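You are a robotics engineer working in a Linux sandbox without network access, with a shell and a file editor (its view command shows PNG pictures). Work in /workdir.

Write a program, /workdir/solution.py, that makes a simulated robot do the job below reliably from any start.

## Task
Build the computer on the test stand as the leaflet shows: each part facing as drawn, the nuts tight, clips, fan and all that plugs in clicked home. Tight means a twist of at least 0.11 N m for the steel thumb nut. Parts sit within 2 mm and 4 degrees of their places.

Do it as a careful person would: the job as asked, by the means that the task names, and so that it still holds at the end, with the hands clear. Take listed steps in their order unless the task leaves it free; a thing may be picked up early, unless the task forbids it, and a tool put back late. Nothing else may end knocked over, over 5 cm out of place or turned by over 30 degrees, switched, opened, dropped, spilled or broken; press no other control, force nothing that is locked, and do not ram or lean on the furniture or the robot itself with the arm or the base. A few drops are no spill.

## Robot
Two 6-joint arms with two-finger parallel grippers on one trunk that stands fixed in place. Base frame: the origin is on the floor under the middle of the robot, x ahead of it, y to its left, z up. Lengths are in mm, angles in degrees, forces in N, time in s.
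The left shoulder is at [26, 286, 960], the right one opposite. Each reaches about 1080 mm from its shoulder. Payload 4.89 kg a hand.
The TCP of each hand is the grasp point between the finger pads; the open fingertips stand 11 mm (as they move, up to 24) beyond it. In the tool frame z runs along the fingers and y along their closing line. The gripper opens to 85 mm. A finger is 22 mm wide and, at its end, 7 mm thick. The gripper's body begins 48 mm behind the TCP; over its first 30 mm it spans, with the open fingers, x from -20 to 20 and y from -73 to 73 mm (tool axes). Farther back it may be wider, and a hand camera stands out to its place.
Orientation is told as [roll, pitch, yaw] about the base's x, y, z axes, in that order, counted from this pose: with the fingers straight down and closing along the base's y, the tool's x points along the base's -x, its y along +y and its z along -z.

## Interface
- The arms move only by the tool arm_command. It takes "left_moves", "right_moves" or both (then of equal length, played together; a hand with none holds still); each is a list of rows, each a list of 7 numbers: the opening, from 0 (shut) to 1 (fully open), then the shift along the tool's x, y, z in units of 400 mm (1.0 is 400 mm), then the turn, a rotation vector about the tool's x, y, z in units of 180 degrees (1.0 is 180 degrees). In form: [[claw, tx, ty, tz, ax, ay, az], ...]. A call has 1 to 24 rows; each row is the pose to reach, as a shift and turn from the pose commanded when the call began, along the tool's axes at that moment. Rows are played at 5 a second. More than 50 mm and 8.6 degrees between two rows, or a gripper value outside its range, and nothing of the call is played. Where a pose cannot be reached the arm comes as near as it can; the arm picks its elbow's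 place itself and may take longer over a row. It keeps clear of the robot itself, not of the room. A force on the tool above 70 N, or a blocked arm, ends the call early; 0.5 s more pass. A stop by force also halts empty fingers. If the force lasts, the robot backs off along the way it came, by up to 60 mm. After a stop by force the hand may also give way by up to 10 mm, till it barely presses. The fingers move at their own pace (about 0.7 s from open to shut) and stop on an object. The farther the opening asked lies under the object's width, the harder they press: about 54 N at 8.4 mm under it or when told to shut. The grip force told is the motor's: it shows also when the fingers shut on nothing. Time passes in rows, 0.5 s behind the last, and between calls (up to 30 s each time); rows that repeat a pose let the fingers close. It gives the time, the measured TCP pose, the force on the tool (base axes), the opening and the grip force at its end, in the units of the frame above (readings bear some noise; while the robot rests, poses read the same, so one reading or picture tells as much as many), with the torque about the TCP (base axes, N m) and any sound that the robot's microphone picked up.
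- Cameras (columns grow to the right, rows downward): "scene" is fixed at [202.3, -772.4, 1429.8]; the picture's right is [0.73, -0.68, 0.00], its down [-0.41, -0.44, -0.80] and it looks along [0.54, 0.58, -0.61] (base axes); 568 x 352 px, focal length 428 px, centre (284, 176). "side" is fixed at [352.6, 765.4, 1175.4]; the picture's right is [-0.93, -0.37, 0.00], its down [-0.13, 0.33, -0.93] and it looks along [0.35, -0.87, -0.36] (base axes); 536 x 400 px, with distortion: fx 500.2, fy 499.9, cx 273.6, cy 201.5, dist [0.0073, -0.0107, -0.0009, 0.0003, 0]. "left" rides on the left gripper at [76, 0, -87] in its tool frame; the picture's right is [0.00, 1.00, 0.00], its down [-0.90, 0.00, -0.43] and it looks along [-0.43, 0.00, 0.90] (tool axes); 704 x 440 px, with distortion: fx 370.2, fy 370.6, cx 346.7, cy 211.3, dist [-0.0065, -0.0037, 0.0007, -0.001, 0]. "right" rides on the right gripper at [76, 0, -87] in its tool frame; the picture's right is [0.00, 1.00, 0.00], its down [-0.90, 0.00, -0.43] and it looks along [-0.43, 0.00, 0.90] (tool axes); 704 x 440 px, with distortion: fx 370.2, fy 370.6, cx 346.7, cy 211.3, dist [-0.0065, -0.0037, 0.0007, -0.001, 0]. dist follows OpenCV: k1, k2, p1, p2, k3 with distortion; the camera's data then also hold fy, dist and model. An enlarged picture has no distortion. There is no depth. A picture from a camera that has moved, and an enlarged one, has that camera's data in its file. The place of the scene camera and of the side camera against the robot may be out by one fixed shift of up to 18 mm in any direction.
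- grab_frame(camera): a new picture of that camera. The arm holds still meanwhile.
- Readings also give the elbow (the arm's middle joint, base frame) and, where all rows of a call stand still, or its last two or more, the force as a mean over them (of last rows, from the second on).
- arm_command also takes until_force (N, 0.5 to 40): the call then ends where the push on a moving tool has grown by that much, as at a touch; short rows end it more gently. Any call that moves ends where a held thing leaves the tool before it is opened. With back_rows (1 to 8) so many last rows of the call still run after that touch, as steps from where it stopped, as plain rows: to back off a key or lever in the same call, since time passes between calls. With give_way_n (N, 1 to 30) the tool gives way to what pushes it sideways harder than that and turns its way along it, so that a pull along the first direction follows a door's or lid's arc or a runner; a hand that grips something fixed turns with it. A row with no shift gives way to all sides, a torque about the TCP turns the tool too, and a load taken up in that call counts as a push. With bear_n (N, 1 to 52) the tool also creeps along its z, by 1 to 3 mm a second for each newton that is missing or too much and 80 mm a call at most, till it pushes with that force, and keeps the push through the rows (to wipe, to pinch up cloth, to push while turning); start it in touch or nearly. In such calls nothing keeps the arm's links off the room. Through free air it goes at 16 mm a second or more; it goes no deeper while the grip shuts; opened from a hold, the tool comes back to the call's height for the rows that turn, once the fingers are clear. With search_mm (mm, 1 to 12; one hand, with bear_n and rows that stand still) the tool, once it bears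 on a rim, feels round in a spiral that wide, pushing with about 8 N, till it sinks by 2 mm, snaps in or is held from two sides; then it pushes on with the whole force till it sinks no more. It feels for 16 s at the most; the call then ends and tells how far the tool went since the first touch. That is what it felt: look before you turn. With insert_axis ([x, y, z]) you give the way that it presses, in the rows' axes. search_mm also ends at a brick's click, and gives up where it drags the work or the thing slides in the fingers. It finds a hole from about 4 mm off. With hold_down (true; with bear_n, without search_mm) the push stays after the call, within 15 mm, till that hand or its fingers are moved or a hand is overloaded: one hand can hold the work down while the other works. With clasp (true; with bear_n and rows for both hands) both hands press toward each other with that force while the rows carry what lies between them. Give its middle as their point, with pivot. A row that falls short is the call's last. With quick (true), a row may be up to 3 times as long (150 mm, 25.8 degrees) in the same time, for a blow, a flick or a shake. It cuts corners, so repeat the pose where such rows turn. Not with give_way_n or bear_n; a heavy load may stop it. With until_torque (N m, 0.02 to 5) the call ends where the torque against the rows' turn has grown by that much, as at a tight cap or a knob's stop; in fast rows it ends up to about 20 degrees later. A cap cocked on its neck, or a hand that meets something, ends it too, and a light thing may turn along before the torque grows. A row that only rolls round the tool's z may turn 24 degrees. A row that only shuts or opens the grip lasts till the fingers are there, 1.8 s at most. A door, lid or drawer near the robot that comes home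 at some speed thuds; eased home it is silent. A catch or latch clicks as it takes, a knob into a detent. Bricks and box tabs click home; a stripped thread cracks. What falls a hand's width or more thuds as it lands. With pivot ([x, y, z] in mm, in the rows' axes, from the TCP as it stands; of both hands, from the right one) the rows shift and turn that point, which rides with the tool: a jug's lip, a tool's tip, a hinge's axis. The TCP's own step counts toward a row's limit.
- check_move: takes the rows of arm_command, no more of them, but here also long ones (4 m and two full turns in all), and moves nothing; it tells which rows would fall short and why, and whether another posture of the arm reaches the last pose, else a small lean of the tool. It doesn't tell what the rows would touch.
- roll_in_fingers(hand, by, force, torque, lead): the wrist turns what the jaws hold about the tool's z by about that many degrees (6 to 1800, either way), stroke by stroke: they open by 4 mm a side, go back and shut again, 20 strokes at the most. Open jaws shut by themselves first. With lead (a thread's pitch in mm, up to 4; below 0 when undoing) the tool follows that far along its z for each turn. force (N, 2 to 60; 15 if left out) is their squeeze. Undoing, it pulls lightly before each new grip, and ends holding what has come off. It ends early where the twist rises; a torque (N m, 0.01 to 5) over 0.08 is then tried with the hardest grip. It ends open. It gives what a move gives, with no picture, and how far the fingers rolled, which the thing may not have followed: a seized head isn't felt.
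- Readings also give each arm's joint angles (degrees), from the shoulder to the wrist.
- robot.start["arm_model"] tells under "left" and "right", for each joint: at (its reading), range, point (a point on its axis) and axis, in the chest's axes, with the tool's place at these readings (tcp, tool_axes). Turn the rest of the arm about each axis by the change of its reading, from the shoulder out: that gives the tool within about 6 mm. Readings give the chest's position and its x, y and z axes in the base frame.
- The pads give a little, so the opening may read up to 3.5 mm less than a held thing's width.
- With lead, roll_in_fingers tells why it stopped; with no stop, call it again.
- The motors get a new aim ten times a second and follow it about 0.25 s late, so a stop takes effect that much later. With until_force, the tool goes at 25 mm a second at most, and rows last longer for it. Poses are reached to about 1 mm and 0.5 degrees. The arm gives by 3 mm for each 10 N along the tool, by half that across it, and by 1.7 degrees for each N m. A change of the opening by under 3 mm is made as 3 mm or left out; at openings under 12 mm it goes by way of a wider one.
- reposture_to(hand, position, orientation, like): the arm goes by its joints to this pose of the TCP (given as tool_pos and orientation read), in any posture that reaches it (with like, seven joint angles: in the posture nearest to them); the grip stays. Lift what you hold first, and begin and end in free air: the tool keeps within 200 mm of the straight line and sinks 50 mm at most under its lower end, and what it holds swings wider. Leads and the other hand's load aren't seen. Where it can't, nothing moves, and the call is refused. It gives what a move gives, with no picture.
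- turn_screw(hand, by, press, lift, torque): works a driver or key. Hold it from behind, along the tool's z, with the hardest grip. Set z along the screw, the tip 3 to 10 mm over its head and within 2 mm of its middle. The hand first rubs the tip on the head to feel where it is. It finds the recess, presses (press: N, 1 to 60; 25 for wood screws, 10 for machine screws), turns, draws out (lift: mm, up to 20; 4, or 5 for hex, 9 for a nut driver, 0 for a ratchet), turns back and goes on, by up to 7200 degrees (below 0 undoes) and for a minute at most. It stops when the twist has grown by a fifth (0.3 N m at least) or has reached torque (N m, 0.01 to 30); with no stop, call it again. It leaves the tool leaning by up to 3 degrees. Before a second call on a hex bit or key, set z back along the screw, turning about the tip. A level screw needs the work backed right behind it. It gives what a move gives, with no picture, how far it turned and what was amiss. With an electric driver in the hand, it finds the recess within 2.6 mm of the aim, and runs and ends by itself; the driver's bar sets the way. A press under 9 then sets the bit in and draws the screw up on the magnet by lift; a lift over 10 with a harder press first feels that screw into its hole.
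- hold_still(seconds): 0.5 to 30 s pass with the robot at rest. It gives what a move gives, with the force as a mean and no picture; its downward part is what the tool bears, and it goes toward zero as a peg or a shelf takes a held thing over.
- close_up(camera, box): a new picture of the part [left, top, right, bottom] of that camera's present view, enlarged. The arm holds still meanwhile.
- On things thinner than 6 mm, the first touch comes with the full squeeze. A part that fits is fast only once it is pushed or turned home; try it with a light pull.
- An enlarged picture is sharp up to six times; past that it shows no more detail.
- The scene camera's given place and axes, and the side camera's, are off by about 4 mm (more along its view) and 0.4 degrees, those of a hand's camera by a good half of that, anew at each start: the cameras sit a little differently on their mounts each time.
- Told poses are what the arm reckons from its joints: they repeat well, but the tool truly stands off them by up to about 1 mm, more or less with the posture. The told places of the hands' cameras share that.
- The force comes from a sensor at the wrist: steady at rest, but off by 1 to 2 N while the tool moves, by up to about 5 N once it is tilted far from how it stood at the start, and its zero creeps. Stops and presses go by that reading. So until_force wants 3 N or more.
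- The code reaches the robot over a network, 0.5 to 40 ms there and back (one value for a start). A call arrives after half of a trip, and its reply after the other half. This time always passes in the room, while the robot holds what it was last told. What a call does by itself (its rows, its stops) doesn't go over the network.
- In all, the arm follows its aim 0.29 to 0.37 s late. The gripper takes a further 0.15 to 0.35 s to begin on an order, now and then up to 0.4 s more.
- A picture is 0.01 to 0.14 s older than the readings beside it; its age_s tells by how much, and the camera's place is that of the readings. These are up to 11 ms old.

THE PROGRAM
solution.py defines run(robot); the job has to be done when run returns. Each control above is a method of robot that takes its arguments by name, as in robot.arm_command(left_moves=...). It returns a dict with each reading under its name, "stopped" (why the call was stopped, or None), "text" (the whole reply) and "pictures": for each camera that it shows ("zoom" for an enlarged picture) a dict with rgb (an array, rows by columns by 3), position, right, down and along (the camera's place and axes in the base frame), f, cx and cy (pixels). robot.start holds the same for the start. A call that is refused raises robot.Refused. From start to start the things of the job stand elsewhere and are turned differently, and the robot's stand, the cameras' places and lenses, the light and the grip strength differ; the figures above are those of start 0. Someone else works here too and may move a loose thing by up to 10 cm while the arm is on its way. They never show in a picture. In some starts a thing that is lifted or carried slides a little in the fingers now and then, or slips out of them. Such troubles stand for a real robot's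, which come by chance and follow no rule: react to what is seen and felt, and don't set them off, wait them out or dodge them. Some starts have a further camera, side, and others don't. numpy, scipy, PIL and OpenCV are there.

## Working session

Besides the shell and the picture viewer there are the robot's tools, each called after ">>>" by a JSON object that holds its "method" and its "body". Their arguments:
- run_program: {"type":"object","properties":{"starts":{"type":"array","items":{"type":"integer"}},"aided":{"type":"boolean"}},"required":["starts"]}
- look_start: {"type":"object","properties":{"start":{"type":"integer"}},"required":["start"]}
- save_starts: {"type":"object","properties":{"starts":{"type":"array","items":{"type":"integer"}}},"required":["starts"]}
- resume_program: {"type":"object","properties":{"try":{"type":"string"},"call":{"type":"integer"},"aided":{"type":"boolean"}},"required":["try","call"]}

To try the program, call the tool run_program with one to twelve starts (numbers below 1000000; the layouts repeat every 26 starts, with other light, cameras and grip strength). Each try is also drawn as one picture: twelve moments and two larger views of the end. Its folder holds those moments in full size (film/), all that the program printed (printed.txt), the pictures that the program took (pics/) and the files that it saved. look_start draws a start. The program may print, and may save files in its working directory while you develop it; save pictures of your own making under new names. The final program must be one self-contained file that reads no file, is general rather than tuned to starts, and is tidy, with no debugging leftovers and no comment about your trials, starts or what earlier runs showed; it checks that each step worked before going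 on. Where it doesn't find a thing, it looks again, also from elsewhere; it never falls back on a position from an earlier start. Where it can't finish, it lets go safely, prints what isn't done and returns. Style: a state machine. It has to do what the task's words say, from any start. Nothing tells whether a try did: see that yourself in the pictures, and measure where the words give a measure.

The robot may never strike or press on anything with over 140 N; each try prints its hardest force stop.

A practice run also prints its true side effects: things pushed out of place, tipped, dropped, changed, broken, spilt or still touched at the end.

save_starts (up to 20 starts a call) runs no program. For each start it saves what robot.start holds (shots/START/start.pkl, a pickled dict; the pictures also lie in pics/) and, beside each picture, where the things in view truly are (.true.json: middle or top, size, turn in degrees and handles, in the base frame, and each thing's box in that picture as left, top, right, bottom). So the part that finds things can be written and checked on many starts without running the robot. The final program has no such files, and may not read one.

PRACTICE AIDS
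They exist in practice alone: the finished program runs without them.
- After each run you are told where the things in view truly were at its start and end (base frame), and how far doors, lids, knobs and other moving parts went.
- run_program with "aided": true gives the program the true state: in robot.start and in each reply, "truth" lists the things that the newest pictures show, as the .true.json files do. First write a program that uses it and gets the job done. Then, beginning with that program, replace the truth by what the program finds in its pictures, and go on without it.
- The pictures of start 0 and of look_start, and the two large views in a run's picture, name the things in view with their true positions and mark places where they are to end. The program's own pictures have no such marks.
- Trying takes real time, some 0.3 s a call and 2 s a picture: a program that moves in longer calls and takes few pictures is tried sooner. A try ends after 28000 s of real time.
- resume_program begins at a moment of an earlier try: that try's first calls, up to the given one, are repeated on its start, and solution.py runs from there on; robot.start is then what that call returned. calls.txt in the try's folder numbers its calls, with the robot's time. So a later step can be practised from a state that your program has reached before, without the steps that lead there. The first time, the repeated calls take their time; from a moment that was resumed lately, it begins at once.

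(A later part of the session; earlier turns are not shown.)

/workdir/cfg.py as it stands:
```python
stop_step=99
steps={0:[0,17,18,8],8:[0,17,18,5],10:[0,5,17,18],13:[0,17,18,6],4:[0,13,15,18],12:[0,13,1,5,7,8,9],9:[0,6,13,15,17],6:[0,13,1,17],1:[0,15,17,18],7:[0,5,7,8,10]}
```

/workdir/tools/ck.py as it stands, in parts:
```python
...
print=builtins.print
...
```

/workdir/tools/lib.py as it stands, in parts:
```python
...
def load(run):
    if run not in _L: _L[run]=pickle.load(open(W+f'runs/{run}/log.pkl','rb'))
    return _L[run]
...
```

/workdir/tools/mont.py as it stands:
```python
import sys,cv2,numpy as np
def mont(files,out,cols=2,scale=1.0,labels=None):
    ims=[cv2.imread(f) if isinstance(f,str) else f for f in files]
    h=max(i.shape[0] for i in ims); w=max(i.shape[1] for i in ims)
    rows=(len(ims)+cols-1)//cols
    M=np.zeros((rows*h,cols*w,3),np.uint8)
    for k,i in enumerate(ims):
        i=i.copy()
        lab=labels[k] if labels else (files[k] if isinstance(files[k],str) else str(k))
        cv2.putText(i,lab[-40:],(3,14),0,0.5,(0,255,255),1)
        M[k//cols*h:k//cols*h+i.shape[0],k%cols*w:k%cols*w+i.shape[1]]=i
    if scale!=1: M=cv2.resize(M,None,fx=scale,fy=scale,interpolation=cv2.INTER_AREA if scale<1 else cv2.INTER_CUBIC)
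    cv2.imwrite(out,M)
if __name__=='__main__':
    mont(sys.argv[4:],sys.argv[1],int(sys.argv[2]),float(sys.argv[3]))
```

```bash
cd /workdir && tools/lg 036_start12 225 400 170 | head -150
```

```text
[226]   pregrasp [-0.4  1.  -0.4] open 50.0
[229]   feel {'until_force': 6} False [ 0.1  0.4 -0.1] F [ 0.  -0.8  0.3]
[230]   grips True 35.1 36.0
[231]   grips True 35.1 36.0
[231] PUT_DOWN power module step 1 t=486 cpu=35 r40/t20/w36R in part [24.8  2.9 15.5][-84.7  -1.9 109.9]
[234]   feel {'until_force': 4.0} True [ 0.7 -0.1  8.4] F [-0.3  0.2  1.1]
[237] CHOOSE power module step 1 t=500 cpu=35 
[237] LOCATE power module step 1 t=500 cpu=35 
[243]   relocate power module True 0.54 [-295.  -56.    8.][178.9 -83.6   1.4] moved [-0.3  0.2 -0.6] err 
[243]   way_to_seat r23/t46/w52 in part [19.1  0.  28.5][180.  50.   0.] 0.0s
[243] PICK power module step 1 t=518 cpu=37 
[247]   pregrasp [ 1.1 -0.8 -0.8] open 66.2
[249]   feel {'until_force': 6} False [0.8 0.3 0.6] F [ 1.4  0.  -0.9]
[250]   grips True 52.2 52.2
[251]   grips True 52.2 52.2
[251] INSERT power module step 1 t=540 cpu=37 r7/t50/w52 in part [19.1  0.  28.5][180.  50.   0.]
[259]   register [ 1.1  2.  -0.4] [-0.2  0.1 -0. ]
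[259]   register [ 0.5 -0.4 -0.7] [-0.1 -0.  -0.2]
[259]   held 2 0.61 change in tool [-1.2 -0.2  2. ] [ 0.1 -1.5 -0.6]
[261]   feel {'until_force': 4.0} True [0.4 0.5 7.4] F [ 3.5  3.1 -1.6]
[262]      at [0.3 0.8 1. ] [-0.2  0.2 -0.1] F [3.  3.1 2.1] 
[263]      at [0.2 0.8 0.9] [ 0.   0.1 -0.1] F [4.1 2.2 5.7] 
[264]      at [0.2 0.6 0.7] [ 0.3 -0.1 -0.2] F [ 3.4  3.  11.7] 
[265]      at [-0.   0.6  0.5] [ 0.4 -0.3 -0.2] F [ 3.9  2.3 19. ] 
[266] TXT heard: snap
[266]      at [ 0.5  1.4 -0.6] [ 0.2 -0.1 -0.2] F [ 2.4  3.5 25.9] 
[269] CHECK power module step 1 t=583 cpu=37 
[270]   register [ 1.1  2.3 -0.6] [-0.3  0.1 -0. ]
[270]   seat error [0.2 0.1 1.4]
[270] >> power module fitted
[270] CHOOSE  step 2 t=583 cpu=38 
[270] LOCATE thumb nut step 2 t=583 cpu=38 
[274]   relocate thumb nut True 0.62 [-106.6 -226.9    1.2][-0.3  0.4  8.4] moved [-0.7 -0.7  0.1] err 
[274]   way_to_seat r11/t0/w16 in part [-0.   0.  27.1][180.   0. 180.] 0.2s
[274] PICK thumb nut step 2 t=592 cpu=38 
[277]   pregrasp [ 1.4 -0.1 -0.3] open 30.0
[280]   feel {'until_force': 6} False [-0.5  0.1  0.2] F [ 0.3 -0.6  1. ]
[281]   grips True 14.8 16.0
[282]   grips True 14.8 16.0
[282] INSERT thumb nut step 2 t=609 cpu=38 r3/t0/w16 in part [-0.   0.  27.1][180.   0. 180.]
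[287]   register [-0.6  2.  -0.4] [ 0.2 -0.   0. ]
[287]   register [ 0.8 -0.1 -0.1] [-0.  -0.1 -0.1]
[287]   held 2 0.70 change in tool [ 1.1 -0.1  0.9] [-0.3  0.1 -0. ]
[290]   feel {'until_force': 4.0} True [-0.5  0.1  7.1] F [ 0.1 -0.2  1. ]
[291]      at [ 0.   1.5 -0.3] [-0.2  0.  -0. ] F [2.7 3.5 3.8] 
[294] TIGHTEN thumb nut step 2 t=633 cpu=39 
[294]   strokes left 5.6 270 tilt 0
[294]   strokes right 5.5 270 tilt 0
[297]   register [ 0.9  1.9 -0.1] [0.1 0.  0.1]
[299]   feel {'until_force': 6} False [0.2 0.3 0.2] F [0.3 0.  0.7]
[301]   stroke 1 {'until_torque': 0.12} True short 116 op 14.8
[303]   stroke 1 {'until_torque': 0.3} False short 1 op 15.9
[305]   stroke 1 {'until_torque': 0.12} True short 100 op 14.8
[307]   stroke 1 {'until_torque': 0.3} False short 1 op 14.8
[309]   stroke 1 {'until_torque': 0.12} True short 93 op 14.8
[311]   stroke 1 {'until_torque': 0.3} True short 55 op 14.8
[313] CHECK thumb nut step 2 t=686 cpu=39 
[314]   register [ 1.1  2.1 -0.2] [0.  0.1 0.1]
[314]   seat error [1.1 4.5 1.3]
[318]   register [-0.5  1.1 -0.5] [0.  0.1 0.1]
[318]   register [ 0.5  1.2 -0.4] [0.1 0.2 0.1]
[318]   seat error [1.4 4.  0.8]
[318] TIGHTEN thumb nut step 2 t=696 cpu=39 
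[318]   strokes left 5.6 270 tilt 0
[318]   strokes right 5.5 270 tilt 0
[320]   register [ 1.1  2.3 -0.2] [0.1 0.  0.1]
[322]   feel {'until_force': 6} False [-0.8  0.2 -0.3] F [ 0.5 -0.7  0.5]
[324]   stroke 1 {'until_torque': 0.12} True short 104 op 14.8
[326]   stroke 1 {'until_torque': 0.3} False short 1 op 14.8
[328]   stroke 1 {'until_torque': 0.12} True short 95 op 14.8
[330]   stroke 1 {'until_torque': 0.3} False short 1 op 14.8
[332]   stroke 1 {'until_torque': 0.12} True short 79 op 14.8
[334]   stroke 1 {'until_torque': 0.3} False short 1 op 14.8
[338]   stroke 2 {'until_torque': 0.12} True short 94 op 14.8
[340]   stroke 1 {'until_torque': 0.3} True short 1 op 14.8
[342] CHECK thumb nut step 2 t=774 cpu=40 
[343]   register [ 0.9  1.3 -0.3] [0.1 0.2 0.1]
[343]   seat error [0.7 4.5 0.6]
[347]   register [-0.3  1.2 -0.3] [0.  0.1 0.1]
[347]   register [ 0.5  1.4 -0.5] [0.1 0.2 0.1]
[347]   seat error [1.3 3.2 0.3]
[347] TIGHTEN thumb nut step 2 t=782 cpu=40 
[347]   strokes left 5.6 270 tilt 0
[347]   strokes right 5.5 270 tilt 0
[349]   register [ 1.1  2.3 -0. ] [0.1 0.  0.1]
[351]   feel {'until_force': 6} False [-0.   0.5 -0.4] F [0.9 0.1 0.4]
[353]   stroke 1 {'until_torque': 0.12} True short 94 op 14.8
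[355]   stroke 1 {'until_torque': 0.3} False short 0 op 14.8
[357]   stroke 1 {'until_torque': 0.12} True short 94 op 14.8
[359]   stroke 1 {'until_torque': 0.3} False short 1 op 14.8
[361]   stroke 1 {'until_torque': 0.12} True short 92 op 14.8
[363]   stroke 1 {'until_torque': 0.3} False short 1 op 14.8
[365]   stroke 1 {'until_torque': 0.12} True short 93 op 14.8
[367]   stroke 1 {'until_torque': 0.3} True short 19 op 14.8
[369] CHECK thumb nut step 2 t=845 cpu=40 
[370]   register [ 1.   1.3 -0.2] [0.1 0.2 0.1]
[370]   seat error [1.  3.7 0.4]
[374]   register [-0.3  0.8 -0.4] [0.  0.1 0.1]
[374]   register [ 0.8  1.2 -0.4] [0.1 0.2 0.1]
[374]   seat error [1.3 2.9 0.2]
[374] >> check: the thumb nut is not in its seat
[374] CHOOSE thumb nut step 2 t=853 cpu=41 
[374] LOCATE thumb nut step 2 t=853 cpu=41 
[378]   relocate thumb nut True 0.51 [-103.2  -80.9   23.8][7.7 2.1 0.1] moved [1.4 0.  3.4] err 
[378]   way_to_seat r10/t3/w16 in part [-3.6 -0.  25.5][180. -10.   0.] 0.3s
[378] PICK thumb nut step 2 t=861 cpu=42 
[380]   pregrasp [ 0.3  0.3 -0.1] open 30.0
[384]   feel {'until_force': 6} False [ 0.5 -0.3  0.1] F [ 0.5 -0.6  1. ]
[385]   grips True 15.5 16.0
[386] STOP stopped in row 6 (right hand): the held thing left the tool; the commanded pose is now the measured one
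[386] >> pick: the right arm was stopped: stopped in row 6 (right hand): the held thing left the tool; the commanded pose is now the measured one
[387] SEARCH  step 2 t=878 cpu=42 
[391]   discovered [('thumb nut', 0.23, [-63, -167, 6])] missing []
[391] CHOOSE  step 2 t=887 cpu=43 
[395]   relocate thumb nut True 0.43 [ -74.5 -176.9   -1.1][-19.8   1.1  82.8] moved [-10.   13.1  -2.1] err 
[395]   relocate cooler True 0.81 [ -31.6 -185.2    0.2][ -0.1   0.  169.2] moved [-1.   0.9 -2.3] err 
[395] CHOOSE thumb nut step 2 t=894 cpu=44 
[395] LOCATE thumb nut step 2 t=894 cpu=44 
[399]   relocate thumb nut True 0.42 [ -75.  -176.7    6. ][ 147.4  -87.1 -158.1] moved [0.8 3.7 2.2] err 
[399]   way_to_seat NONE 1.1s
[399]   way_aside l16/t10/w16R in part [27.2  0.8  8.1][-179.5   82.4    2. ] 1.6s
[399] PICK thumb nut step 2 t=902 cpu=47 
```

```bash
cd /workdir && cat exp/wrap.py | head -220
```

```text
import pickle,time,re,sys,os,traceback,io,resource,builtins
import warnings; warnings.simplefilter('ignore')
np.set_printoptions(suppress=True,linewidth=200,precision=1)
class D: log=None; n=0; t=0; shots=0; job=None; truth=[]; out='.'; stop_step=99; stop_call=10**9; draw=True
KINDS={k.name:k for k in PARTS+FIXTURES+[STAND,PEDESTAL,LEAFLET]}
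def L(*a): builtins.print(f'[{D.n}]',*a,file=D.log or sys.stdout,flush=True)
def print(*a): L('>>',*a)
def eul(T): return np.round(Rotation.from_matrix(T[:3,:3]).as_euler('xyz',degrees=True),1)
def show(T): return f'{np.round(T[:3,3],1)}{eul(T)}'
def loc(T): return show(inverse(D.job.scene.stand.pose)@T)
class Halt(BaseException): pass
class Rec:
    def __init__(s,robot): s.r=robot; s.start=robot.start; s.Refused=robot.Refused; s.f=open('replies.pkl','wb')
    def __getattr__(s,name):
        f=getattr(s.r,name)
        def call(**k):
            try: rep=f(**k)
            except s.Refused as e: L('REFUSED',name,e); pickle.dump((-1,name,str(e)),s.f); raise
            D.n+=1; D.t=rep.get('t',D.t); D.truth=rep.get('truth',D.truth)
            r=dict(rep,pictures={c:dict(p,rgb=cv2.imencode('.png',p['rgb'],[16,1])[1]) for c,p in rep['pictures'].items()} if name=='close_up' else {})
            pickle.dump((D.n,name,r),s.f); s.f.flush()
            if rep.get('stopped') and not ('until_force' in k or 'until_torque' in k) or rep.get('stopped') and 'asked' not in rep['stopped']: L('STOP',rep['stopped'][:200])
            for l in rep['text'].splitlines():
                if not re.match(r't:|left_|right_|chest|stopped|truth|picture|zoom|(left|right) joints|[\d.]+ times',l): L('TXT',l[:160])
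            if 'pictures' in rep and name!='close_up' and rep['pictures']: L('extra pictures',list(rep['pictures']))
            return rep
        return call
def overlay(view,bodies,gamma=0.75):
    im=(255*np.clip((view.rgb*view.gain)[:,:,::-1]/255.,0,1)**gamma).astype(np.uint8)
    for k,(sh,T) in enumerate(bodies):
        s=EdgeSamples(sh,T,view,0.3,[b for j,b in enumerate(bodies) if j!=k],budget=1000)
        if not s.count: continue
        for p,g in zip(s.pixels,s.agreement(1.5)):
            x,y=int(round(p[0])),int(round(p[1]))
            if 0<=y<im.shape[0] and 0<=x<im.shape[1]: im[y,x]=(0,255,0) if g>0.25 else (0,0,255)
    return im
def shot(tag,views,bodies=()):
    if not D.draw: return
    os.makedirs(D.out+'/o',exist_ok=True); D.shots+=1
    cv2.imwrite(f'{D.out}/o/{D.n:04d}_{D.shots%100:02d}_{tag.replace(" ","_")}.jpg',np.hstack([cv2.resize(overlay(v,list(bodies)),(704,440)) for v in views]),[1,88])
def hook(cls,name,after=None,before=None):
    raw=cls.__dict__[name] if isinstance(cls,type) else cls[name]; static=isinstance(raw,staticmethod); f=raw.__func__ if static else raw
    def g(*a,**k):
        x=before(*a,**k) if before else None
        r=f(*a,**k)
        if after: after(r,x,*a,**k)
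        return r
    if isinstance(cls,type): setattr(cls,name,staticmethod(g) if static else g)
    else: cls[name]=g
def wtxt(w): return 'NONE' if w is None else f"{w.arm.name[0]}{w.cost:.0f}/t{angle_between(w.tool[:3,2],-EZ):.0f}"+(f"/w{w.grasp.width:.0f}{'R'*(not w.grasp.exact)} in part {show(inverse(w.grasp.hold))}" if w.grasp else '')
def true_err(thing):
    c=[t for t in D.truth if thing.kind.name.split()[-1] in t['name'] and 'centre' in t]
    return np.round(min((thing.centre-t['centre'] for t in c),key=length),1) if c else ''
def a_reloc(r,x,sc,thing,views):
    L('  relocate',thing.kind.name,r,f'{thing.score:.2f}',loc(thing.pose),'moved',np.round(thing.centre-x,1),'err',true_err(thing)); shot('loc_'+thing.kind.name,views,[thing.body])
hook(Scene,'relocate',a_reloc,lambda sc,t,v:t.centre)
def a_disc(r,x,sc,sights,kinds,*a):
    L('  discovered',[(t.kind.name,round(float(t.score),2),np.round(sc.local(t.centre)).astype(int).tolist()) for t in sc.things if t not in x],'missing',[k.name for k in PARTS if sc.missing(k)])
    if len(sights)<4 and sights: shot('search',[s[0] for s in sights],[t.body for t in sc.things if t not in x])
hook(Scene,'discover',a_disc,lambda sc,*a:list(sc.things))
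hook(Scene,'fit_leaflet',lambda r,x,sc,v:L('  stand',show(sc.stand.pose),'leaflet',loc(sc.leaflet.pose)))
hook(globals(),'calibrate',lambda r,x,arm,p,s,*a:L('  calib',arm.name,len(s),show(inverse(arm.told_mount)@arm.mount),'stand',show(r),'gain',np.round(arm.gain*100)))
def a_held(r,x,tool,grasp,views,others):
    L('  held',len(views),f'{r[0]:.2f}','change in tool',np.r_[(inverse(tool)@r[1])[:3,3]-grasp.hold[:3,3]],rot_vector(inverse(tool)@r[1]@inverse(grasp.hold))); shot('held_'+grasp.thing.kind.name,views,[(grasp.thing.kind.shape,r[1])]+list(others))
hook(Crew,'_fit_held',a_held)
hook(Lookout,'register',lambda r,x,c,view,base,point,held=():L('  register',np.round(apply(r,point)-point,1),rot_vector(r)))
hook(Lookout,'observe',lambda r,x,c,arm,*a,**k:r or L('  NO VIEW',arm.name))
def b_bear(p,*a): D.bear=p.goal
def a_bear(r,x,p,*a): D.bear=None; r is None or L('  seek',r)
hook(Push,'bear',a_bear,b_bear); hook(Push,'seek',a_bear,b_bear); D.bear=None
def a_play(r,x,arm,poses,openings=None,**k):
    if D.bear is not None:
        if len(poses)>2: L('    ','seek' if k else 'at',arm.pose[:3,3]-D.bear[:3,3],rot_vector(arm.pose@inverse(D.bear)),'F',arm.force,'STOPPED'*bool(r))
    elif 'until_force' in k: L('  feel',k,bool(r),arm.pose[:3,3]-poses[-1][:3,3],'F',arm.force)
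    if 'until_torque' in k: D.strokes=getattr(D,'strokes',0)+1
    if 'until_torque' in k and (r or k['until_torque']>.2): L('  stroke',D.strokes,k,bool(r),'short',round(float(distance(arm.pose,poses[-1])[1])),'op',arm.opening); D.strokes=0
hook(Arm,'play',a_play)
hook(Arm,'grips',lambda r,x,arm,w,*a:r and w==15 or L('  grips',r,arm.opening,round(w,1)))
hook(Arm,'settle',lambda r,x,arm,g:L('  settle',arm.pose[:3,3]-g[:3,3],rot_vector(arm.pose@inverse(g))))
hook(Arm,'look',lambda r,x,arm,*a:setattr(D,'view',r))
def a_seat(r,x,c,thing,base,arm=None): L('  seat error',np.round(r,1)); shot('seat_'+thing.kind.name,[D.view],[thing.body,base.body])
hook(Crew,'seat_error',a_seat)
def b_close(c,arm,tool,width):
    w=D.job.way; L('  pregrasp',np.round(tool[:3,3]-w.tool[:3,3],1),'open',round(arm.asked,1)); shot('pre_'+w.grasp.thing.kind.name,[D.view],[(w.grasp.thing.kind.shape,tool@w.grasp.hold)])
hook(Crew,'_close_in',None,b_close)
for _n in('way_to_seat','way_aside','way_over','way_to_press'): hook(Planner,_n,lambda r,x,*a,_n=_n,**k:L('  '+_n,wtxt(r),f'{time.process_time()-x:.1f}s'),lambda *a,**k:time.process_time())
hook(Planner,'strokes',lambda r,x,p,arm,nut:L('  strokes',arm.name,round(r[0],1),r[2],'tilt',round(float(angle_between(r[1][:3,2],-EZ)))))
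class Pk(pickle.Pickler):
    def persistent_id(s,o):
        if isinstance(o,Kind): return 'K'+o.name
        if o is D.job.robot: return 'R'
        if isinstance(o,type) and o.__module__==Job.__module__: return 'C'+o.__name__
    def reducer_override(s,o):
        if type(o).__module__==Job.__module__ and not isinstance(o,type) and hasattr(o,'__dict__') and type(o).__name__!='function': return object.__new__,(type(o),),o.__dict__
        return NotImplemented
def loader(f,robot):
    class U(pickle.Unpickler):
        def persistent_load(s,p): return robot if p=='R' else KINDS[p[1:]] if p[0]=='K' else globals()[p[1:]]
    return U(open(f,'rb')).load()
def b_state(name):
    def b(job):
        D.job=job; L(name.upper(),job.thing.kind.name if job.thing else '',f'step {job.step} t={D.t:.0f} cpu={time.process_time():.0f}',wtxt(job.way) if name in('insert','put_down') else '')
        if name in('choose','carry','tighten','locate') and D.out=='.':
            os.makedirs('ck',exist_ok=True); Pk(open(f'ck/{D.n:04d}_{name}.pkl','wb')).dump((job,name,D.n))
        if job.step>=D.stop_step or D.n>=D.stop_call: raise Halt()
    return b
for _s in State:
    if _s is not State.DONE: hook(Job,_s.name.lower(),None,b_state(_s.name.lower()))
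def run(robot):
    D.log=open('log.txt','w'); t0=time.time(); cfg={}
    if os.path.exists('/workdir/cfg.py'): exec(open('/workdir/cfg.py').read(),cfg)
    D.stop_step=cfg.get('stop_step',99); robot=Rec(robot)
    if cfg.get('steps'):
        sig=lambda st:np.r_[st['left_tool_pos'],st['pictures']['scene']['position']]
        lay=cfg.get('layout') if robot.start['t']>0 else min(cfg['steps'],key=lambda k:np.abs(sig(pickle.load(open(f'/workdir/shots/{k}/start.pkl','rb')))-sig(robot.start)).sum())
        if cfg['steps'][lay]: STEPS[:]=[STEPS[k] for k in cfg['steps'][lay]]
        L('layout',lay,[k.name for k,_ in STEPS])
    try:
        if cfg.get('resume') and robot.start['t']>0:
            job,name,D.n=loader('/workdir/runs/'+cfg['resume'],robot); D.job=job
            if cfg.get('exp'): exec(open('/workdir/exp/'+cfg['exp']).read(),globals())
            job.run(State[name.upper()])
        else:
            pickle.dump(robot.start,open('start.pkl','wb')); D.job=Job(robot); D.job.run()
    except Halt: pass
    except Exception: L(traceback.format_exc()); builtins.print(traceback.format_exc()[-500:])
    builtins.print(f'step {D.job.step} calls {D.n} t {D.t:.0f} real {time.time()-t0:.0f} cpu {time.process_time():.0f} mem {resource.getrusage(0).ru_maxrss//1024}')
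```

```bash
cd /workdir && cat tools/ck.py | head -60; cat > /tmp/r.py <<'E'
import pickle,sys
def replies(run):
    f=open(f'/workdir/runs/{run}/replies.pkl','rb')
    while True:
        try: yield pickle.load(f)
        except EOFError: return
if __name__=='__main__':
    run,a,b=sys.argv[1],int(sys.argv[2]),int(sys.argv[3]); h=sys.argv[4]
    for n,name,r in replies(run):
        if a<=n<=b and name!='close_up':
            print(n,r['t'],r[h+'_tool_pos'],r[h+'_orientation'],'F',r[h+'_ft_force'],'T',r[h+'_torque'],r[h+'_opening'],r[h+'_grip_force'],(r['stopped'] or '')[:150])
E
python /tmp/r.py 036_start12 297 341 right
```

```text
"""loads the current sources + wrap; ck(run,call) gives the job at the last checkpoint <= call with a replaying robot"""
import glob,re,sys,os,pickle
W='/workdir/'
for f in sorted(glob.glob(W+'src/*.py'))+[W+'exp/wrap.py']: exec(compile(open(f).read(),f,'exec'))
sys.path.insert(0,W+'tools')
from mont import mont
print=builtins.print
def rundir(run): return W+'runs/'+run if '_' in str(run) else sorted(glob.glob(W+f'runs/*_start{run}'))[-1]
class Replay:
    class Refused(Exception): pass
    def __init__(s,d,n):
        s.R=[]; f=open(d+'/replies.pkl','rb')
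        try:
            while 1:
                r=pickle.load(f)
                if r[0]>n or (r[0]<0 and s.R): s.R.append(r)
        except (EOFError,pickle.UnpicklingError): pass
        if os.path.exists(d+'/start.pkl'): s.start=pickle.load(open(d+'/start.pkl','rb'))
    def __getattr__(s,name):
        def call(**k):
            if not s.R or s.R[0][1]!=name: L('replay ends at',name); raise Halt()
            n,_,r=s.R.pop(0)
            if n<0: raise s.Refused(r)
            D.n=n; D.truth=r.get('truth',D.truth); D.t=r.get('t',D.t)
            return dict(r,pictures={c:dict(p,rgb=cv2.imdecode(p['rgb'],1)) for c,p in r['pictures'].items()})
        return call
def ck(run,call=10**6,name=''):
    d=rundir(run); D.out='/tmp'; F=[f for f in sorted(glob.glob(d+f'/ck/*{name}.pkl')) if int(os.path.basename(f)[:4])<=call]
    if not F:
        D.job=Job(Replay(d,0)); D.n=0; return D.job,State.CALIBRATE
    F=sorted(F,key=os.path.getmtime); n=int(os.path.basename(F[-1])[:4]); job,name,D.n=loader(F[-1],Replay(d,n)); D.job=job
    return job,State[name.upper()]
def replay(run,call,until,name=''):
    job,st=ck(run,call,name); D.stop_call=until
    try: job.run(st)
    except Halt: pass
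    return job
if sys.argv[0].endswith('ck.py'): replay(sys.argv[1],int(sys.argv[2]),int(sys.argv[3]))
298 642.9 [780.5, -18.7, 800.2] [-0.1, -0.3, 145.2] F [0.5, -0.3, 0.4] T [0.05, 0.06, 0.0] 20.7 0.1 
299 644.5 [780.7, -18.4, 786.7] [-0.1, -0.3, 145.2] F [0.3, 0.0, 0.7] T [0.02, 0.03, 0.01] 20.7 0.0 
300 646.7 [781.3, -16.6, 787.3] [-0.5, -0.1, 145.1] F [3.1, 3.9, 1.5] T [0.24, -0.13, -0.07] 15.2 16.7 
301 648.0 [781.3, -15.8, 787.3] [-0.5, -0.2, 119.4] F [1.0, 0.2, 0.7] T [-0.05, 0.04, 0.0] 14.8 15.6 stopped in row 4 (right hand): the torque grew by the amount asked; the commanded pose is now the measured one
302 651.1 [781.9, -16.9, 786.8] [-0.2, -0.1, 145.2] F [6.9, 5.3, 0.5] T [0.21, 0.0, 0.0] 15.9 63.1 
303 657.1 [782.2, -16.8, 786.7] [-0.6, -0.4, 85.4] F [12.1, 11.0, 0.2] T [0.27, -0.3, 0.02] 15.9 62.8 
304 660.5 [782.0, -17.0, 787.4] [-0.6, 0.4, 145.4] F [11.5, 11.5, 0.3] T [0.24, -0.12, -0.01] 14.8 17.3 
305 661.6 [782.1, -16.9, 787.4] [-0.4, 0.1, 135.4] F [1.0, 0.6, 0.2] T [0.1, 0.01, -0.03] 14.8 18.0 stopped in row 3 (right hand): the torque grew by the amount asked; the commanded pose is now the measured one
306 664.8 [780.9, -16.2, 787.4] [-0.3, -0.1, 145.3] F [4.5, 7.1, -0.2] T [0.2, -0.12, 0.01] 14.8 62.7 
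307 673.2 [782.1, -15.8, 787.4] [-0.4, -0.5, 85.2] F [12.6, 16.5, 0.6] T [0.46, -0.15, 0.02] 14.8 62.4 
308 676.6 [783.0, -17.8, 786.2] [-0.5, 0.4, 145.0] F [13.7, 11.4, 0.0] T [0.24, -0.33, -0.04] 14.8 17.3 
309 677.7 [783.1, -17.7, 786.2] [-0.3, 0.1, 141.7] F [1.2, 0.5, 0.3] T [0.16, -0.07, -0.03] 14.8 17.7 stopped in row 3 (right hand): the torque grew by the amount asked; the commanded pose is now the measured one
310 680.8 [781.4, -16.5, 787.4] [-0.4, -0.2, 145.1] F [5.7, 6.7, 0.0] T [0.15, -0.13, -0.01] 14.8 63.2 
311 682.2 [781.4, -16.3, 787.4] [-0.3, 0.2, 140.1] F [1.8, 0.5, 0.7] T [0.08, 0.06, -0.01] 14.8 62.6 stopped in row 4 (right hand): the torque grew by the amount asked; the commanded pose is now the measured one
312 684.0 [781.4, -16.3, 787.4] [-0.3, 0.2, 140.1] F [0.7, -0.2, 0.4] T [0.04, 0.06, -0.01] 20.7 0.1 
313 686.2 [781.1, -16.7, 827.5] [-0.3, 0.2, 140.1] F [-0.3, -0.1, -0.2] T [0.04, -0.08, -0.01] 20.7 0.1 
315 691.9 [780.5, -6.7, 865.5] [-5.7, -8.6, -14.1] F [-0.2, -0.9, 0.8] T [0.15, -0.03, -0.01] 85.1 0.0 
317 695.7 [788.8, -22.1, 866.1] [4.8, -8.8, 74.5] F [0.2, 0.4, 0.4] T [-0.04, 0.0, 0.02] 85.1 0.2 
319 700.4 [780.9, -16.8, 800.9] [0.0, -0.2, 145.0] F [0.0, 0.2, 0.5] T [-0.01, -0.03, 0.0] 21.1 0.0 
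321 701.8 [779.7, -18.8, 800.9] [0.0, -0.2, 145.0] F [0.4, -0.2, 0.3] T [0.06, 0.04, 0.0] 21.1 0.0 
322 703.4 [779.6, -18.9, 786.4] [0.0, -0.2, 145.0] F [0.5, -0.7, 0.5] T [0.11, 0.05, 0.01] 21.1 0.1 
323 705.6 [780.8, -16.2, 787.3] [-0.4, -0.1, 145.1] F [6.1, 7.3, -0.1] T [0.16, -0.06, 0.0] 14.8 18.3 
324 706.7 [781.1, -16.1, 787.3] [-0.7, -0.3, 130.7] F [2.9, 2.0, -0.7] T [0.15, 0.1, 0.06] 14.8 17.6 stopped in row 4 (right hand): the torque grew by the amount asked; the commanded pose is now the measured one
325 709.9 [781.6, -16.9, 786.7] [-0.2, 0.1, 147.0] F [6.0, 8.0, 0.1] T [0.07, -0.14, -0.01] 15.5 62.4 
326 714.7 [782.3, -15.5, 786.6] [-0.4, -0.7, 85.2] F [14.1, 17.7, 0.4] T [0.36, -0.1, 0.01] 14.8 62.4 
327 718.1 [782.3, -17.3, 788.3] [-0.5, 0.5, 145.2] F [13.0, 10.8, 0.4] T [0.29, -0.22, -0.02] 14.8 17.9 
328 719.2 [782.4, -17.5, 788.3] [-0.8, 0.0, 139.7] F [1.0, 0.8, 0.4] T [0.05, 0.0, -0.02] 14.8 17.2 stopped in row 3 (right hand): the torque grew by the amount asked; the commanded pose is now the measured one
329 722.0 [781.6, -16.4, 787.0] [-0.2, 0.3, 144.9] F [6.5, 7.5, 0.1] T [0.22, -0.12, 0.02] 14.8 63.3 
330 726.9 [782.0, -16.5, 787.0] [-0.3, -0.9, 85.1] F [13.3, 14.2, 0.6] T [0.33, -0.37, 0.03] 14.8 63.0 
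331 730.1 [782.7, -17.9, 788.0] [-0.9, 0.0, 145.4] F [15.3, 13.1, 0.1] T [0.37, -0.33, -0.05] 14.8 18.0 
332 733.2 [780.7, -15.9, 788.3] [0.5, 0.2, -46.0] F [5.7, -2.1, -0.2] T [0.06, -0.06, 0.0] 14.8 17.8 stopped in row 12 (right hand): the torque grew by the amount asked; the commanded pose is now the measured one
333 738.4 [778.8, -14.5, 787.0] [-0.3, -0.3, 146.0] F [4.3, 6.6, 0.3] T [0.22, -0.06, 0.04] 14.8 62.1 
334 746.0 [782.5, -13.0, 787.1] [-0.4, -0.9, 85.2] F [14.4, 25.8, 0.2] T [0.59, -0.23, 0.06] 14.8 62.6 
335 749.9 [783.4, -18.1, 787.7] [-0.3, 0.6, 144.9] F [13.6, 11.6, 0.1] T [0.3, -0.25, -0.03] 14.8 18.1 
336 753.5 [779.5, -20.7, 787.9] [-0.1, 0.0, -125.0] F [8.9, 6.7, 2.4] T [0.23, -0.2, -0.02] 14.8 18.6 
337 759.3 [781.6, -16.7, 785.5] [-0.4, -0.3, 145.1] F [20.2, 18.4, -0.1] T [0.42, -0.33, 0.01] 14.8 17.3 
338 760.4 [781.7, -16.7, 785.4] [-0.8, 0.1, 140.7] F [3.7, 2.0, 0.5] T [0.15, -0.09, -0.02] 14.8 17.1 stopped in row 3 (right hand): the torque grew by the amount asked; the commanded pose is now the measured one
339 763.9 [781.6, -16.6, 787.9] [-0.4, 0.1, 144.9] F [8.8, 9.3, 0.3] T [0.32, -0.06, 0.02] 14.8 63.0 
340 769.8 [782.2, -16.6, 787.7] [-0.2, -0.5, 85.5] F [2.2, -0.3, 0.0] T [0.16, 0.04, -0.01] 14.8 62.3 stopped in row 21 (right hand): the torque grew by the amount asked; the commanded pose is now the measured one
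341 771.4 [782.2, -16.5, 787.7] [-0.2, -0.5, 85.5] F [0.7, -0.7, 0.1] T [0.11, 0.07, 0.0] 20.7 0.1 
```

```bash
cd /workdir && grep -h "calib" runs/036_start*/log.txt | cut -c1-120; tools/lg 036_start4 120 170 150; echo; tools/lg 036_start6 165 225 150
```

```text
[27]   calib left 3 [ 0.8 -0.9  0.2][ 0.  -0.1  0.1] stand [ 864.  -120.4  739.9][  0.    0.  -90.1] gain [125. 133. 138
[39]   calib right 3 [-1.5  0.7  1.4][-0.5  0.2 -0.1] stand [ 864.4 -119.4  740.4][  0.    0.1 -90. ] gain [116. 128. 13
[27]   calib left 3 [-0.9  0.3  3.8][-0.1  0.  -0. ] stand [ 864.3 -119.   739.4][  0.   0. -90.] gain [132. 125. 117.]
[39]   calib right 3 [ 0.2  0.4 -1.4][-0.3  0.1  0.1] stand [ 864.5 -119.9  740. ][  0.   0. -90.] gain [125. 125. 120.]
[27]   calib left 3 [-1.4 -2.6  0.8][-0.3 -0.1  0. ] stand [ 864.8 -120.2  740.7][  0.    0.  -90.1] gain [154. 158. 156
[39]   calib right 3 [-0.3 -2.3  0.4][-0.6  0.5  0.1] stand [ 865.8 -119.3  740.8][  0.1   0.  -90. ] gain [144. 145. 14
[27]   calib left 3 [-1.1  3.1  0.4][-0.   0.6 -0.2] stand [ 864.1 -118.8  739.6][  0.    0.  -89.8] gain [106. 105. 102
[39]   calib right 3 [1.1 1.  1.4][-0.2 -0.2 -0. ] stand [ 865.1 -120.5  740. ][  0.   0. -90.] gain [125. 124. 121.]
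[27]   calib left 3 [1.8 1.2 4. ][-0.2  0.2  0.2] stand [ 865.1 -120.1  740.3][  0.    0.  -90.1] gain [135. 131. 127.]
[39]   calib right 3 [-1.7  0.9 -1.4][-0.4  0.2  0.1] stand [ 865.3 -120.1  740.3][  0.   0. -90.] gain [152. 147. 144.]
[27]   calib left 3 [-0.2  2.6  2.7][-0.2  0.3  0.2] stand [ 864.2 -119.   740.1][  0.    0.  -90.1] gain [123. 121. 123
[39]   calib right 3 [ 1.8  3.8 -2.8][ 0.  -0.  -0.1] stand [ 864.8 -120.3  740.9][  0.   0. -90.] gain [144. 136. 135.]
[27]   calib left 3 [-0.8  0.9 -0.2][-0.1  0.5 -0.1] stand [ 863.8 -118.7  739.4][  0.   0. -90.] gain [124. 123. 125.]
[39]   calib right 3 [ 3.8 -0.5 -5.6][-0.3  0.2  0.1] stand [ 864.4 -120.9  739.6][  0.    0.  -90.1] gain [136. 135. 13
[27]   calib left 3 [ 1.1  1.3 -0.2][0.1 0.  0.1] stand [ 915.3 -169.5  740.7][  0.   0. -90.] gain [160. 162. 164.]
[39]   calib right 3 [-2.2  0.6 -6.6][-0.3  0.3  0. ] stand [ 916.5 -167.9  741.8][  0.1   0.1 -90.2] gain [147. 145. 15
[27]   calib left 3 [-0.5 -1.1 -2.5][-0.1  0.2  0. ] stand [ 865.  -119.1  740.2][  0.  -0. -90.] gain [152. 156. 162.]
[39]   calib right 3 [-1.4  1.5 -1.3][-0.1  0.   0.1] stand [ 864.8 -120.2  741.2][  0.1   0.  -90. ] gain [158. 160. 16
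[26]   calib left 3 [ 0.   1.8 -3.5][-0.4  0.  -0.1] stand [696.7 526.5 740.2][  0.   0. -45.] gain [148. 148. 154.]
[38]   calib right 3 [ 0.4  1.9 -2.9][-0.2  0.1  0.2] stand [694.8 525.3 738.7][  0.    0.  -44.9] gain [183. 186. 194.]
[122]   relocate diagnostic card True 0.54 [35.4 11.5 12.8][91.2  3.6 83. ] moved [-1.5  1.   0.4] err 
[122]   way_aside r9/t7/w40 in part [-6.1 20.4 19.8][ -90.    0. -170.] 0.6s
[122] PICK diagnostic card step 0 t=250 cpu=20 
[124]   pregrasp [ 1.1  0.1 -0.1] open 53.5
[126]   feel {'until_force': 6} False [ 0.4 -0.6 -0.4] F [-0.3  0.6  0.4]
[127]   grips True 40.0 39.5
[128]   grips True 40.0 39.5
[128] PUT_DOWN diagnostic card step 0 t=264 cpu=20 r8/t6/w40 in part [-6.1 20.4 19.8][ -90.    0. -170.]
[130]   feel {'until_force': 4.0} True [0.5 0.1 9.6] F [-0.7  0.3  0.8]
[133] CHOOSE diagnostic card step 0 t=275 cpu=20 
[133] LOCATE power module step 0 t=275 cpu=20 
[137]   relocate power module True 0.46 [120.6  85.2  13.1][165.2 -77.9  11.2] moved [ 0.1 -0.1  1. ] err 
[137]   way_aside r20/t30/w18R in part [25.7  0.9  1.8][-75.9   0.9 124.1] 1.3s
[137] PICK power module step 0 t=283 cpu=23 
[139]   pregrasp [-1.8 -0.3  0.1] open 22.5
[142]   feel {'until_force': 6} False [ 0.2 -0.5  0.1] F [-1.2 -0.2  1.6]
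[143] STOP stopped in row 1 (right hand): the held thing left the tool; the commanded pose is now the measured one
[143] >> pick: the right arm was stopped: stopped in row 1 (right hand): the held thing left the tool; the commanded pose is now the measured one
[145] CHOOSE power module step 0 t=301 cpu=23 
[145] LOCATE power module step 0 t=301 cpu=23 
[149]   relocate power module True 0.42 [123.2  84.9  11.3][153.4 -81.9  25.3] moved [ 0.5 -2.8 -0.4] err 
[149]   way_aside r23/t40/w58R in part [14.1  5.9 -0.2][ 31.2 -37.6 -20. ] 0.7s
[149] PICK power module step 0 t=308 cpu=25 
[151]   pregrasp [-1.2  0.4 -0.9] open 72.0
[153]   feel {'until_force': 6} False [-0.3 -0.3 -0.5] F [-1.6  0.4  0.2]
[154] STOP stopped in row 1 (right hand): the held thing left the tool; the commanded pose is now the measured one
[154] >> pick: the right arm was stopped: stopped in row 1 (right hand): the held thing left the tool; the commanded pose is now the measured one
[156] CHOOSE power module step 0 t=325 cpu=25 
[156] LOCATE power module step 0 t=325 cpu=25 
[160]   relocate power module True 0.52 [133.2 111.9   5.2][ -53.8  -89.4 -129.1] moved [ 26.6 -10.2  -3.6] err 
[160]   way_aside NONE 0.5s
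[160] >> locate: no hand gets at the power module
[160] CHOOSE  step 0 t=334 cpu=27 
[160] LOCATE beeper step 0 t=334 cpu=27 
[164]   relocate beeper True 0.52 [-51.5  51.2  11.7][-54.  -83.1 -56.6] moved [-2.  -0.1  5.1] err 
[164]   way_aside r10/t14/w12 in part [-21.4   0.   10.5][ 0. 80.  0.] 0.5s
[164] PICK beeper step 0 t=345 cpu=28 
[166] >> pick: the beeper is no longer where it was
[168] CHOOSE beeper step 0 t=356 cpu=28 
[168] LOCATE beeper step 0 t=356 cpu=28 

[166]   feel {'until_force': 4.0} True [ 0.4 -0.2  4.4] F [-1.2  0.9 -1.7]
[169] CHECK mainboard step 0 t=331 cpu=18 
[170]   register [-0.1 -0.3  0. ] [-0.3 -0.1 -0.2]
[170]   seat error [0.9 0.5 0.2]
[170] >> mainboard fitted
[170] SEARCH  step 1 t=331 cpu=18 
[174]   discovered [('board rest', 0.93, [-281, 19, 7])] missing []
[174] CHOOSE  step 1 t=340 cpu=18 
[174] LOCATE power module step 1 t=340 cpu=18 
[181]   relocate power module True 0.44 [283.3 225.4   6.8][ 177.7  -84.3 -103.7] moved [-0.8  0.9  0.5] err 
[181]   way_to_seat NONE 0.6s
[181]   way_aside r23/t40/w56R in part [21.9 -3.1 17.3][ 141.5  -49.5 -151.1] 0.4s
[181] PICK power module step 1 t=358 cpu=21 
[183]   pregrasp [ 0.8 -0.  -0.4] open 70.0
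[185]   feel {'until_force': 6} False [-0.7 -0.1  0.4] F [-1.3 -0.3  1. ]
[186] STOP stopped in row 4 (right hand): the held thing left the tool; the commanded pose is now the measured one
[186] >> pick: the right arm was stopped: stopped in row 4 (right hand): the held thing left the tool; the commanded pose is now the measured one
[188] CHOOSE power module step 1 t=376 cpu=21 
[188] LOCATE power module step 1 t=376 cpu=21 
[193]   relocate power module True 0.47 [261.6 228.4   7.2][-179.   -84.4  -96.5] moved [ 2.3 18.3  0.4] err 
[193]   way_to_seat NONE 0.0s
[193]   way_aside r25/t40/w18R in part [ 27.  -19.9  36.7][-141.6   49.4   28.5] 0.4s
[193] PICK power module step 1 t=387 cpu=22 
[196]   pregrasp [ 0.5 -1.1 -0.4] open 32.0
[199]   feel {'until_force': 6} False [-0.1  0.2  0.1] F [-0.8  0.4  0.8]
[200]   grips False 0.0 18.0
[202] >> pick: the fingers did not shut on the part as planned
[204] CHOOSE power module step 1 t=414 cpu=22 
[204] LOCATE power module step 1 t=414 cpu=22 
[209]   relocate power module True 0.47 [258.5 232.1   6.9][178.1 -84.5 -95.8] moved [ 3.8  3.9 -0.2] err 
[209]   way_to_seat NONE 0.0s
[209]   way_aside r30/t40/w18R in part [ 27.1 -19.7  36.8][-141.6   49.3   28.7] 0.4s
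[209] PICK power module step 1 t=426 cpu=24 
[212]   pregrasp [ 0.6 -0.7 -0.4] open 32.0
[214]   feel {'until_force': 6} False [-0.2  0.2  0.6] F [-1.7  0.2  1.2]
[215]   grips False 0.0 18.0
[217] >> pick: the fingers did not shut on the part as planned
[219] CHOOSE power module step 1 t=452 cpu=24 
[219] LOCATE power module step 1 t=452 cpu=24 
[223]   relocate power module True 0.56 [256.  237.8   5.6][177.7 -84.2 -97.7] moved [ 5.8  3.3 -1.4] err 
[223]   way_to_seat NONE 0.0s
[223]   way_aside NONE 0.4s
[223] >> locate: no hand gets at the power module
[223] CHOOSE  step 1 t=459 cpu=25 
[223] LOCATE power module step 1 t=459 cpu=25 
```

```bash
cd /workdir && cat src/l_calib.py src/n_crew.py
```

```text
# ----------------------------------------------------------------------------
# Calibrating a hand's camera.
# ----------------------------------------------------------------------------

def calibrate(arm, pad_views, stand_views, stand, reaches):
    """Find the camera's true mount from pictures of the own finger pads and of the stand.  Gives the stand's pose."""
    shape = stand_shape()
    loose = np.r_[[4.0] * 3, [0.5] * 3, [20.0] * 3, 0.05, 0.05, 5.0]
    for reach in reaches:
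        terms = []
        for view in pad_views + stand_views:
            view.camera = view.tool @ arm.mount
            if view in stand_views:
                samples = EdgeSamples(shape, stand, view, reach)
            else:
                bare = View(view.rgb, view.focal, view.centre, view.camera, view.gain)
                samples = EdgeSamples(*view.blockers[0], bare, reach / 2, view.blockers[1:])
            if samples.count > 3:
                of_camera = -samples.jacobian(view.position) @ np.kron(np.eye(2), view.camera[:3, :3])
                terms.append((samples, np.hstack([of_camera, samples.jacobian(stand[:3, 3]) * (view in stand_views)])))
        so_far = inverse(arm.told_mount) @ arm.mount
        lean = rot_vector(rot_between(EZ, stand[:3, 2]))
        bias = -np.r_[so_far[:3, 3], rot_vector(so_far), 0, 0, 0, lean] / loose ** 2
        change, _ = anneal(terms, np.diag(loose ** -2.0), bias, 0.6 * reach)
        arm.mount = arm.mount @ pose(change[:3], rot_from_vector(change[3:6]))
        stand = moved(stand, change[6:], stand[:3, 3])
    for view in pad_views + stand_views:
        view.camera = view.tool @ arm.mount
    return stand


# ----------------------------------------------------------------------------
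# Both arms in the scene: getting about and looking.
# ----------------------------------------------------------------------------

# Changes to a wished view's tilt, azimuth and range, the smallest first.
WISH_CHANGES = sorted(itertools.product((0, 14, -14, 27, 40), (0, 20, -20, 40, -40, 65, -65, 95, -95), (0, 70, 160, 300)),
                      key=lambda change: abs(change[0]) / 14 + abs(change[1]) / 30 + change[2] / 70)
SURVEY_PLACES = [(x, y) for k, x in enumerate(range(-450, 451, 150)) for y in (-175, -5, 165)[::1 - 2 * (k % 2)]
                 if y < 100 or abs(x) > 160]
SIGHT_RADIUS = 125.0
VIEW_GAP, VIEW_HEIGHT = 18.0, 48.0


def look_for_stand(arms, swings):
    """Draw both arms back and find the stand from high above.  Gives its rough pose, or None."""
    def swing(arm, angle):
        arm.arrive(arm.kinematics.forward(postures_between(arm.kinematics, arm.posture, home_posture(angle))), FULL_OPENING)

    views = []
    for arm in arms:
        swing(arm, HOME_SWING)
    for arm in arms:
        own = []
        for angle in swings:
            swing(arm, angle)
            own.append(arm.look())
        swing(arm, HOME_SWING)
        arm.gain[:] = 1.25 * bench_gain(own)
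        views += own
    return find_stand(views)


class Lookout:
    """Moves the arms through free air, one at a time, and finds things with their cameras."""

    def __init__(self, arms, scene):
        self.arms, self.scene, self.planner = arms, scene, Planner(scene, arms)
        self.other = self.planner.other

    def nearest_arm(self, point):
        return min(self.arms, key=lambda arm: length(arm.kinematics.base - point) + 1e4 * bool(arm.grasp))

    def _in_the_way(self, arm):
        other = self.other(arm)
        return Boxes.joined([self.scene.obstacles(), other.boxes(other.posture, other.opening, other.grasp)])

    def _fly(self, arm, goal, opening):
        rows = find_route(arm, goal, arm.opening if opening is None else opening, self._in_the_way(arm), self.scene.level)
        if rows:
            later = arm.asked if opening is None else opening
            arm.arrive(rows, np.where(np.arange(len(rows)) < len(rows) // 2, min(arm.asked, later), later))
        return bool(rows)

    def park(self, arm):
        """Send an empty hand home."""
        home = arm.kinematics.forward(home_posture())
        if not arm.grasp and distance(arm.aim, home)[0] > 20:
            self._fly(arm, home, FULL_OPENING)

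    def travel(self, arm, goal, opening=None):
        """Bring a hand to a pose, with the other arm out of its way."""
        self.park(self.other(arm))
        if not self._fly(arm, goal, opening):
            raise Trouble(f"there is no clear way for the {arm.name} arm")

    def observe(self, arm, point, half, wish, targets=None, but=None):
        """A picture of a point from as near a wished (tilt, azimuth, range) as reach and a clear sight allow, or None."""
        other = self.other(arm)
        self.park(other)
        eyes = [eye_at(point, *vec(*wish) + change) for change in WISH_CHANGES if wish[0] + change[0] < 72]
        screens = Boxes.joined([other.boxes(other.posture, other.opening)]
                               + [thing.boxes() for thing in self.scene.things if thing is not but and not thing.held])
        obstacles = Boxes.joined([self._in_the_way(arm), Boxes.at([(*BENCH_AREA, (0, VIEW_HEIGHT - VIEW_GAP))], self.scene.stand.pose)])

        @functools.cache
        def hidden(k):
            return np.mean(sight_lines(eyes[k], [point] if targets is None else targets).gaps(screens, 1) < 0)

        def roomy_viewpoints():
            for least, most in ((-1, 0.15), (0.15, 0.6), (0.6, 1)):
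                for k, eye in enumerate(eyes):
                    tools = viewpoints(arm, eye, point)[:8] if least < hidden(k) <= most else []
                    if len(tools):
                        yield from tools[arm.boxes(arm.kinematics.solve(tools), FULL_OPENING).gaps(obstacles, VIEW_GAP) >= VIEW_GAP][:2]

        for tool in itertools.islice(roomy_viewpoints(), 10):
            if self._fly(arm, tool, FULL_OPENING):
                return arm.look(point, half)
        return None

    def calibrate_cameras(self):
        """Find each camera's mount and colour balance, and with them the exact poses of stand and leaflet."""
        stand, found = self.scene.stand, []
        for arm in self.arms:
            self.park(self.other(arm))
            pad_views = []
            for opening in (70, 25):
                arm.set_opening(opening)
                pad_views.append(arm.look(apply(arm.pose, 5 * EZ), max(22, 0.42 * opening)))
            middle = stand.pose[:3, 3] + 10 * EZ
            toward = heading(arm.kinematics.base - middle)
            views = [self.observe(arm, middle, None, (32, toward + turn, 300), but=stand) for turn in (-65, 0, 65)]
            views = [view for view in views if view]
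            if not views:
                raise Trouble(f"the {arm.name} camera cannot get a view of the stand")
            arm.gain[:] = bench_gain(views, stand.pose)
            for view in views:
                view.gain = arm.gain
            rough = fit_shape(STAND.shape, stand.pose, views, 30, finest=4).pose
            found.append((calibrate(arm, pad_views, views, rough, (8, 5, 3, 2, 1.2, 0.8)), views))
        ranges = [np.mean([length(view.position - middle) for view in views]) for _, views in found]
        mean = blend(found[0][0], found[1][0], ranges[0] ** 4 / (ranges[0] ** 4 + ranges[1] ** 4))
        stand.pose = pose(mean[:3, 3], rot(EZ, heading(mean[:3, 0])))
        self.scene.fit_leaflet(found[0][1] + found[1][1])

    def sweep(self, places, tilt, turn, range_mm):
        """Pictures of places, from a side that is turned from the robot's, as sights for Scene.discover."""
        sights = []
        for place in sorted(places, key=lambda place: self.nearest_arm(place).name):
            arm = self.nearest_arm(place)
            view = self.observe(arm, place, None, (tilt, heading(arm.kinematics.base - place) + turn, range_mm), [place + 45 * EZ])
            if view:
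                sights.append((view, place, SIGHT_RADIUS * range_mm / 255))
        return sights

    def survey(self, tilt, turn, shift):
        """Sights of the whole bench."""
        return self.sweep(apply(self.scene.stand.pose, [(x + shift, y, 6) for x, y in SURVEY_PLACES]), tilt, turn, 255)

    def close_views(self, thing):
        """Two enlarged pictures of a thing; a lying clip is seen from one of its ends."""
        arm, shape = self.nearest_arm(thing.centre), thing.kind.shape
        toward = arm.kinematics.base - thing.centre
        tilt, azimuth, apart = 28, heading(toward), 55
        if thing.kind is CLIP and abs(thing.pose[2, 2]) < 0.7:
            tilt, azimuth, apart = 45, heading(thing.pose[:3, 2] * np.sign(thing.pose[:3, 2] @ toward)), 28
        corners = apply(thing.pose, shape.corners)
        targets = 0.8 * corners[np.argsort(corners[:, 2])[4:]] + 0.2 * thing.centre + 3 * EZ
        views = [self.observe(arm, thing.centre, shape.radius + 30, (tilt, azimuth + turn, 190 + 0.6 * shape.radius), targets, thing)
                 for turn in (-apart, apart)]
        return [view for view in views if view]

    def locate(self, thing):
        """Find a loose thing exactly, and its near neighbours.  Tells whether it is there."""
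        views = self.close_views(thing)
        if not views or not self.scene.relocate(thing, views):
            return False
        for other in self.scene.near(thing.centre, thing.kind.shape.radius + 15, thing):
            if other.loose and not other.exact and other.boxes().gaps(thing.boxes(), 22)[0] < 22 and len(best_views(views, other.centre)) > 1:
                self.scene.relocate(other, views)
        return True

    def register(self, view, base, point, held=()):
        """Correct a view's place by the stand or the board as it shows round a point.  Gives the correction."""
        radius = 75 if base.kind is BOARD else 200
        others = list(held) + [thing.body for thing in self.scene.near(point, radius, base) if thing.kind.grips]
        seen = fit_shape(base.kind.shape, base.pose, [view], 3, (base.pose, stiffness(1.5, 0.4)), others, (point, radius)).pose
        correction = base.pose @ inverse(seen)
        view.camera, view.blockers = correction @ view.camera, [(shape, correction @ placed) for shape, placed in view.blockers]
        return correction
```

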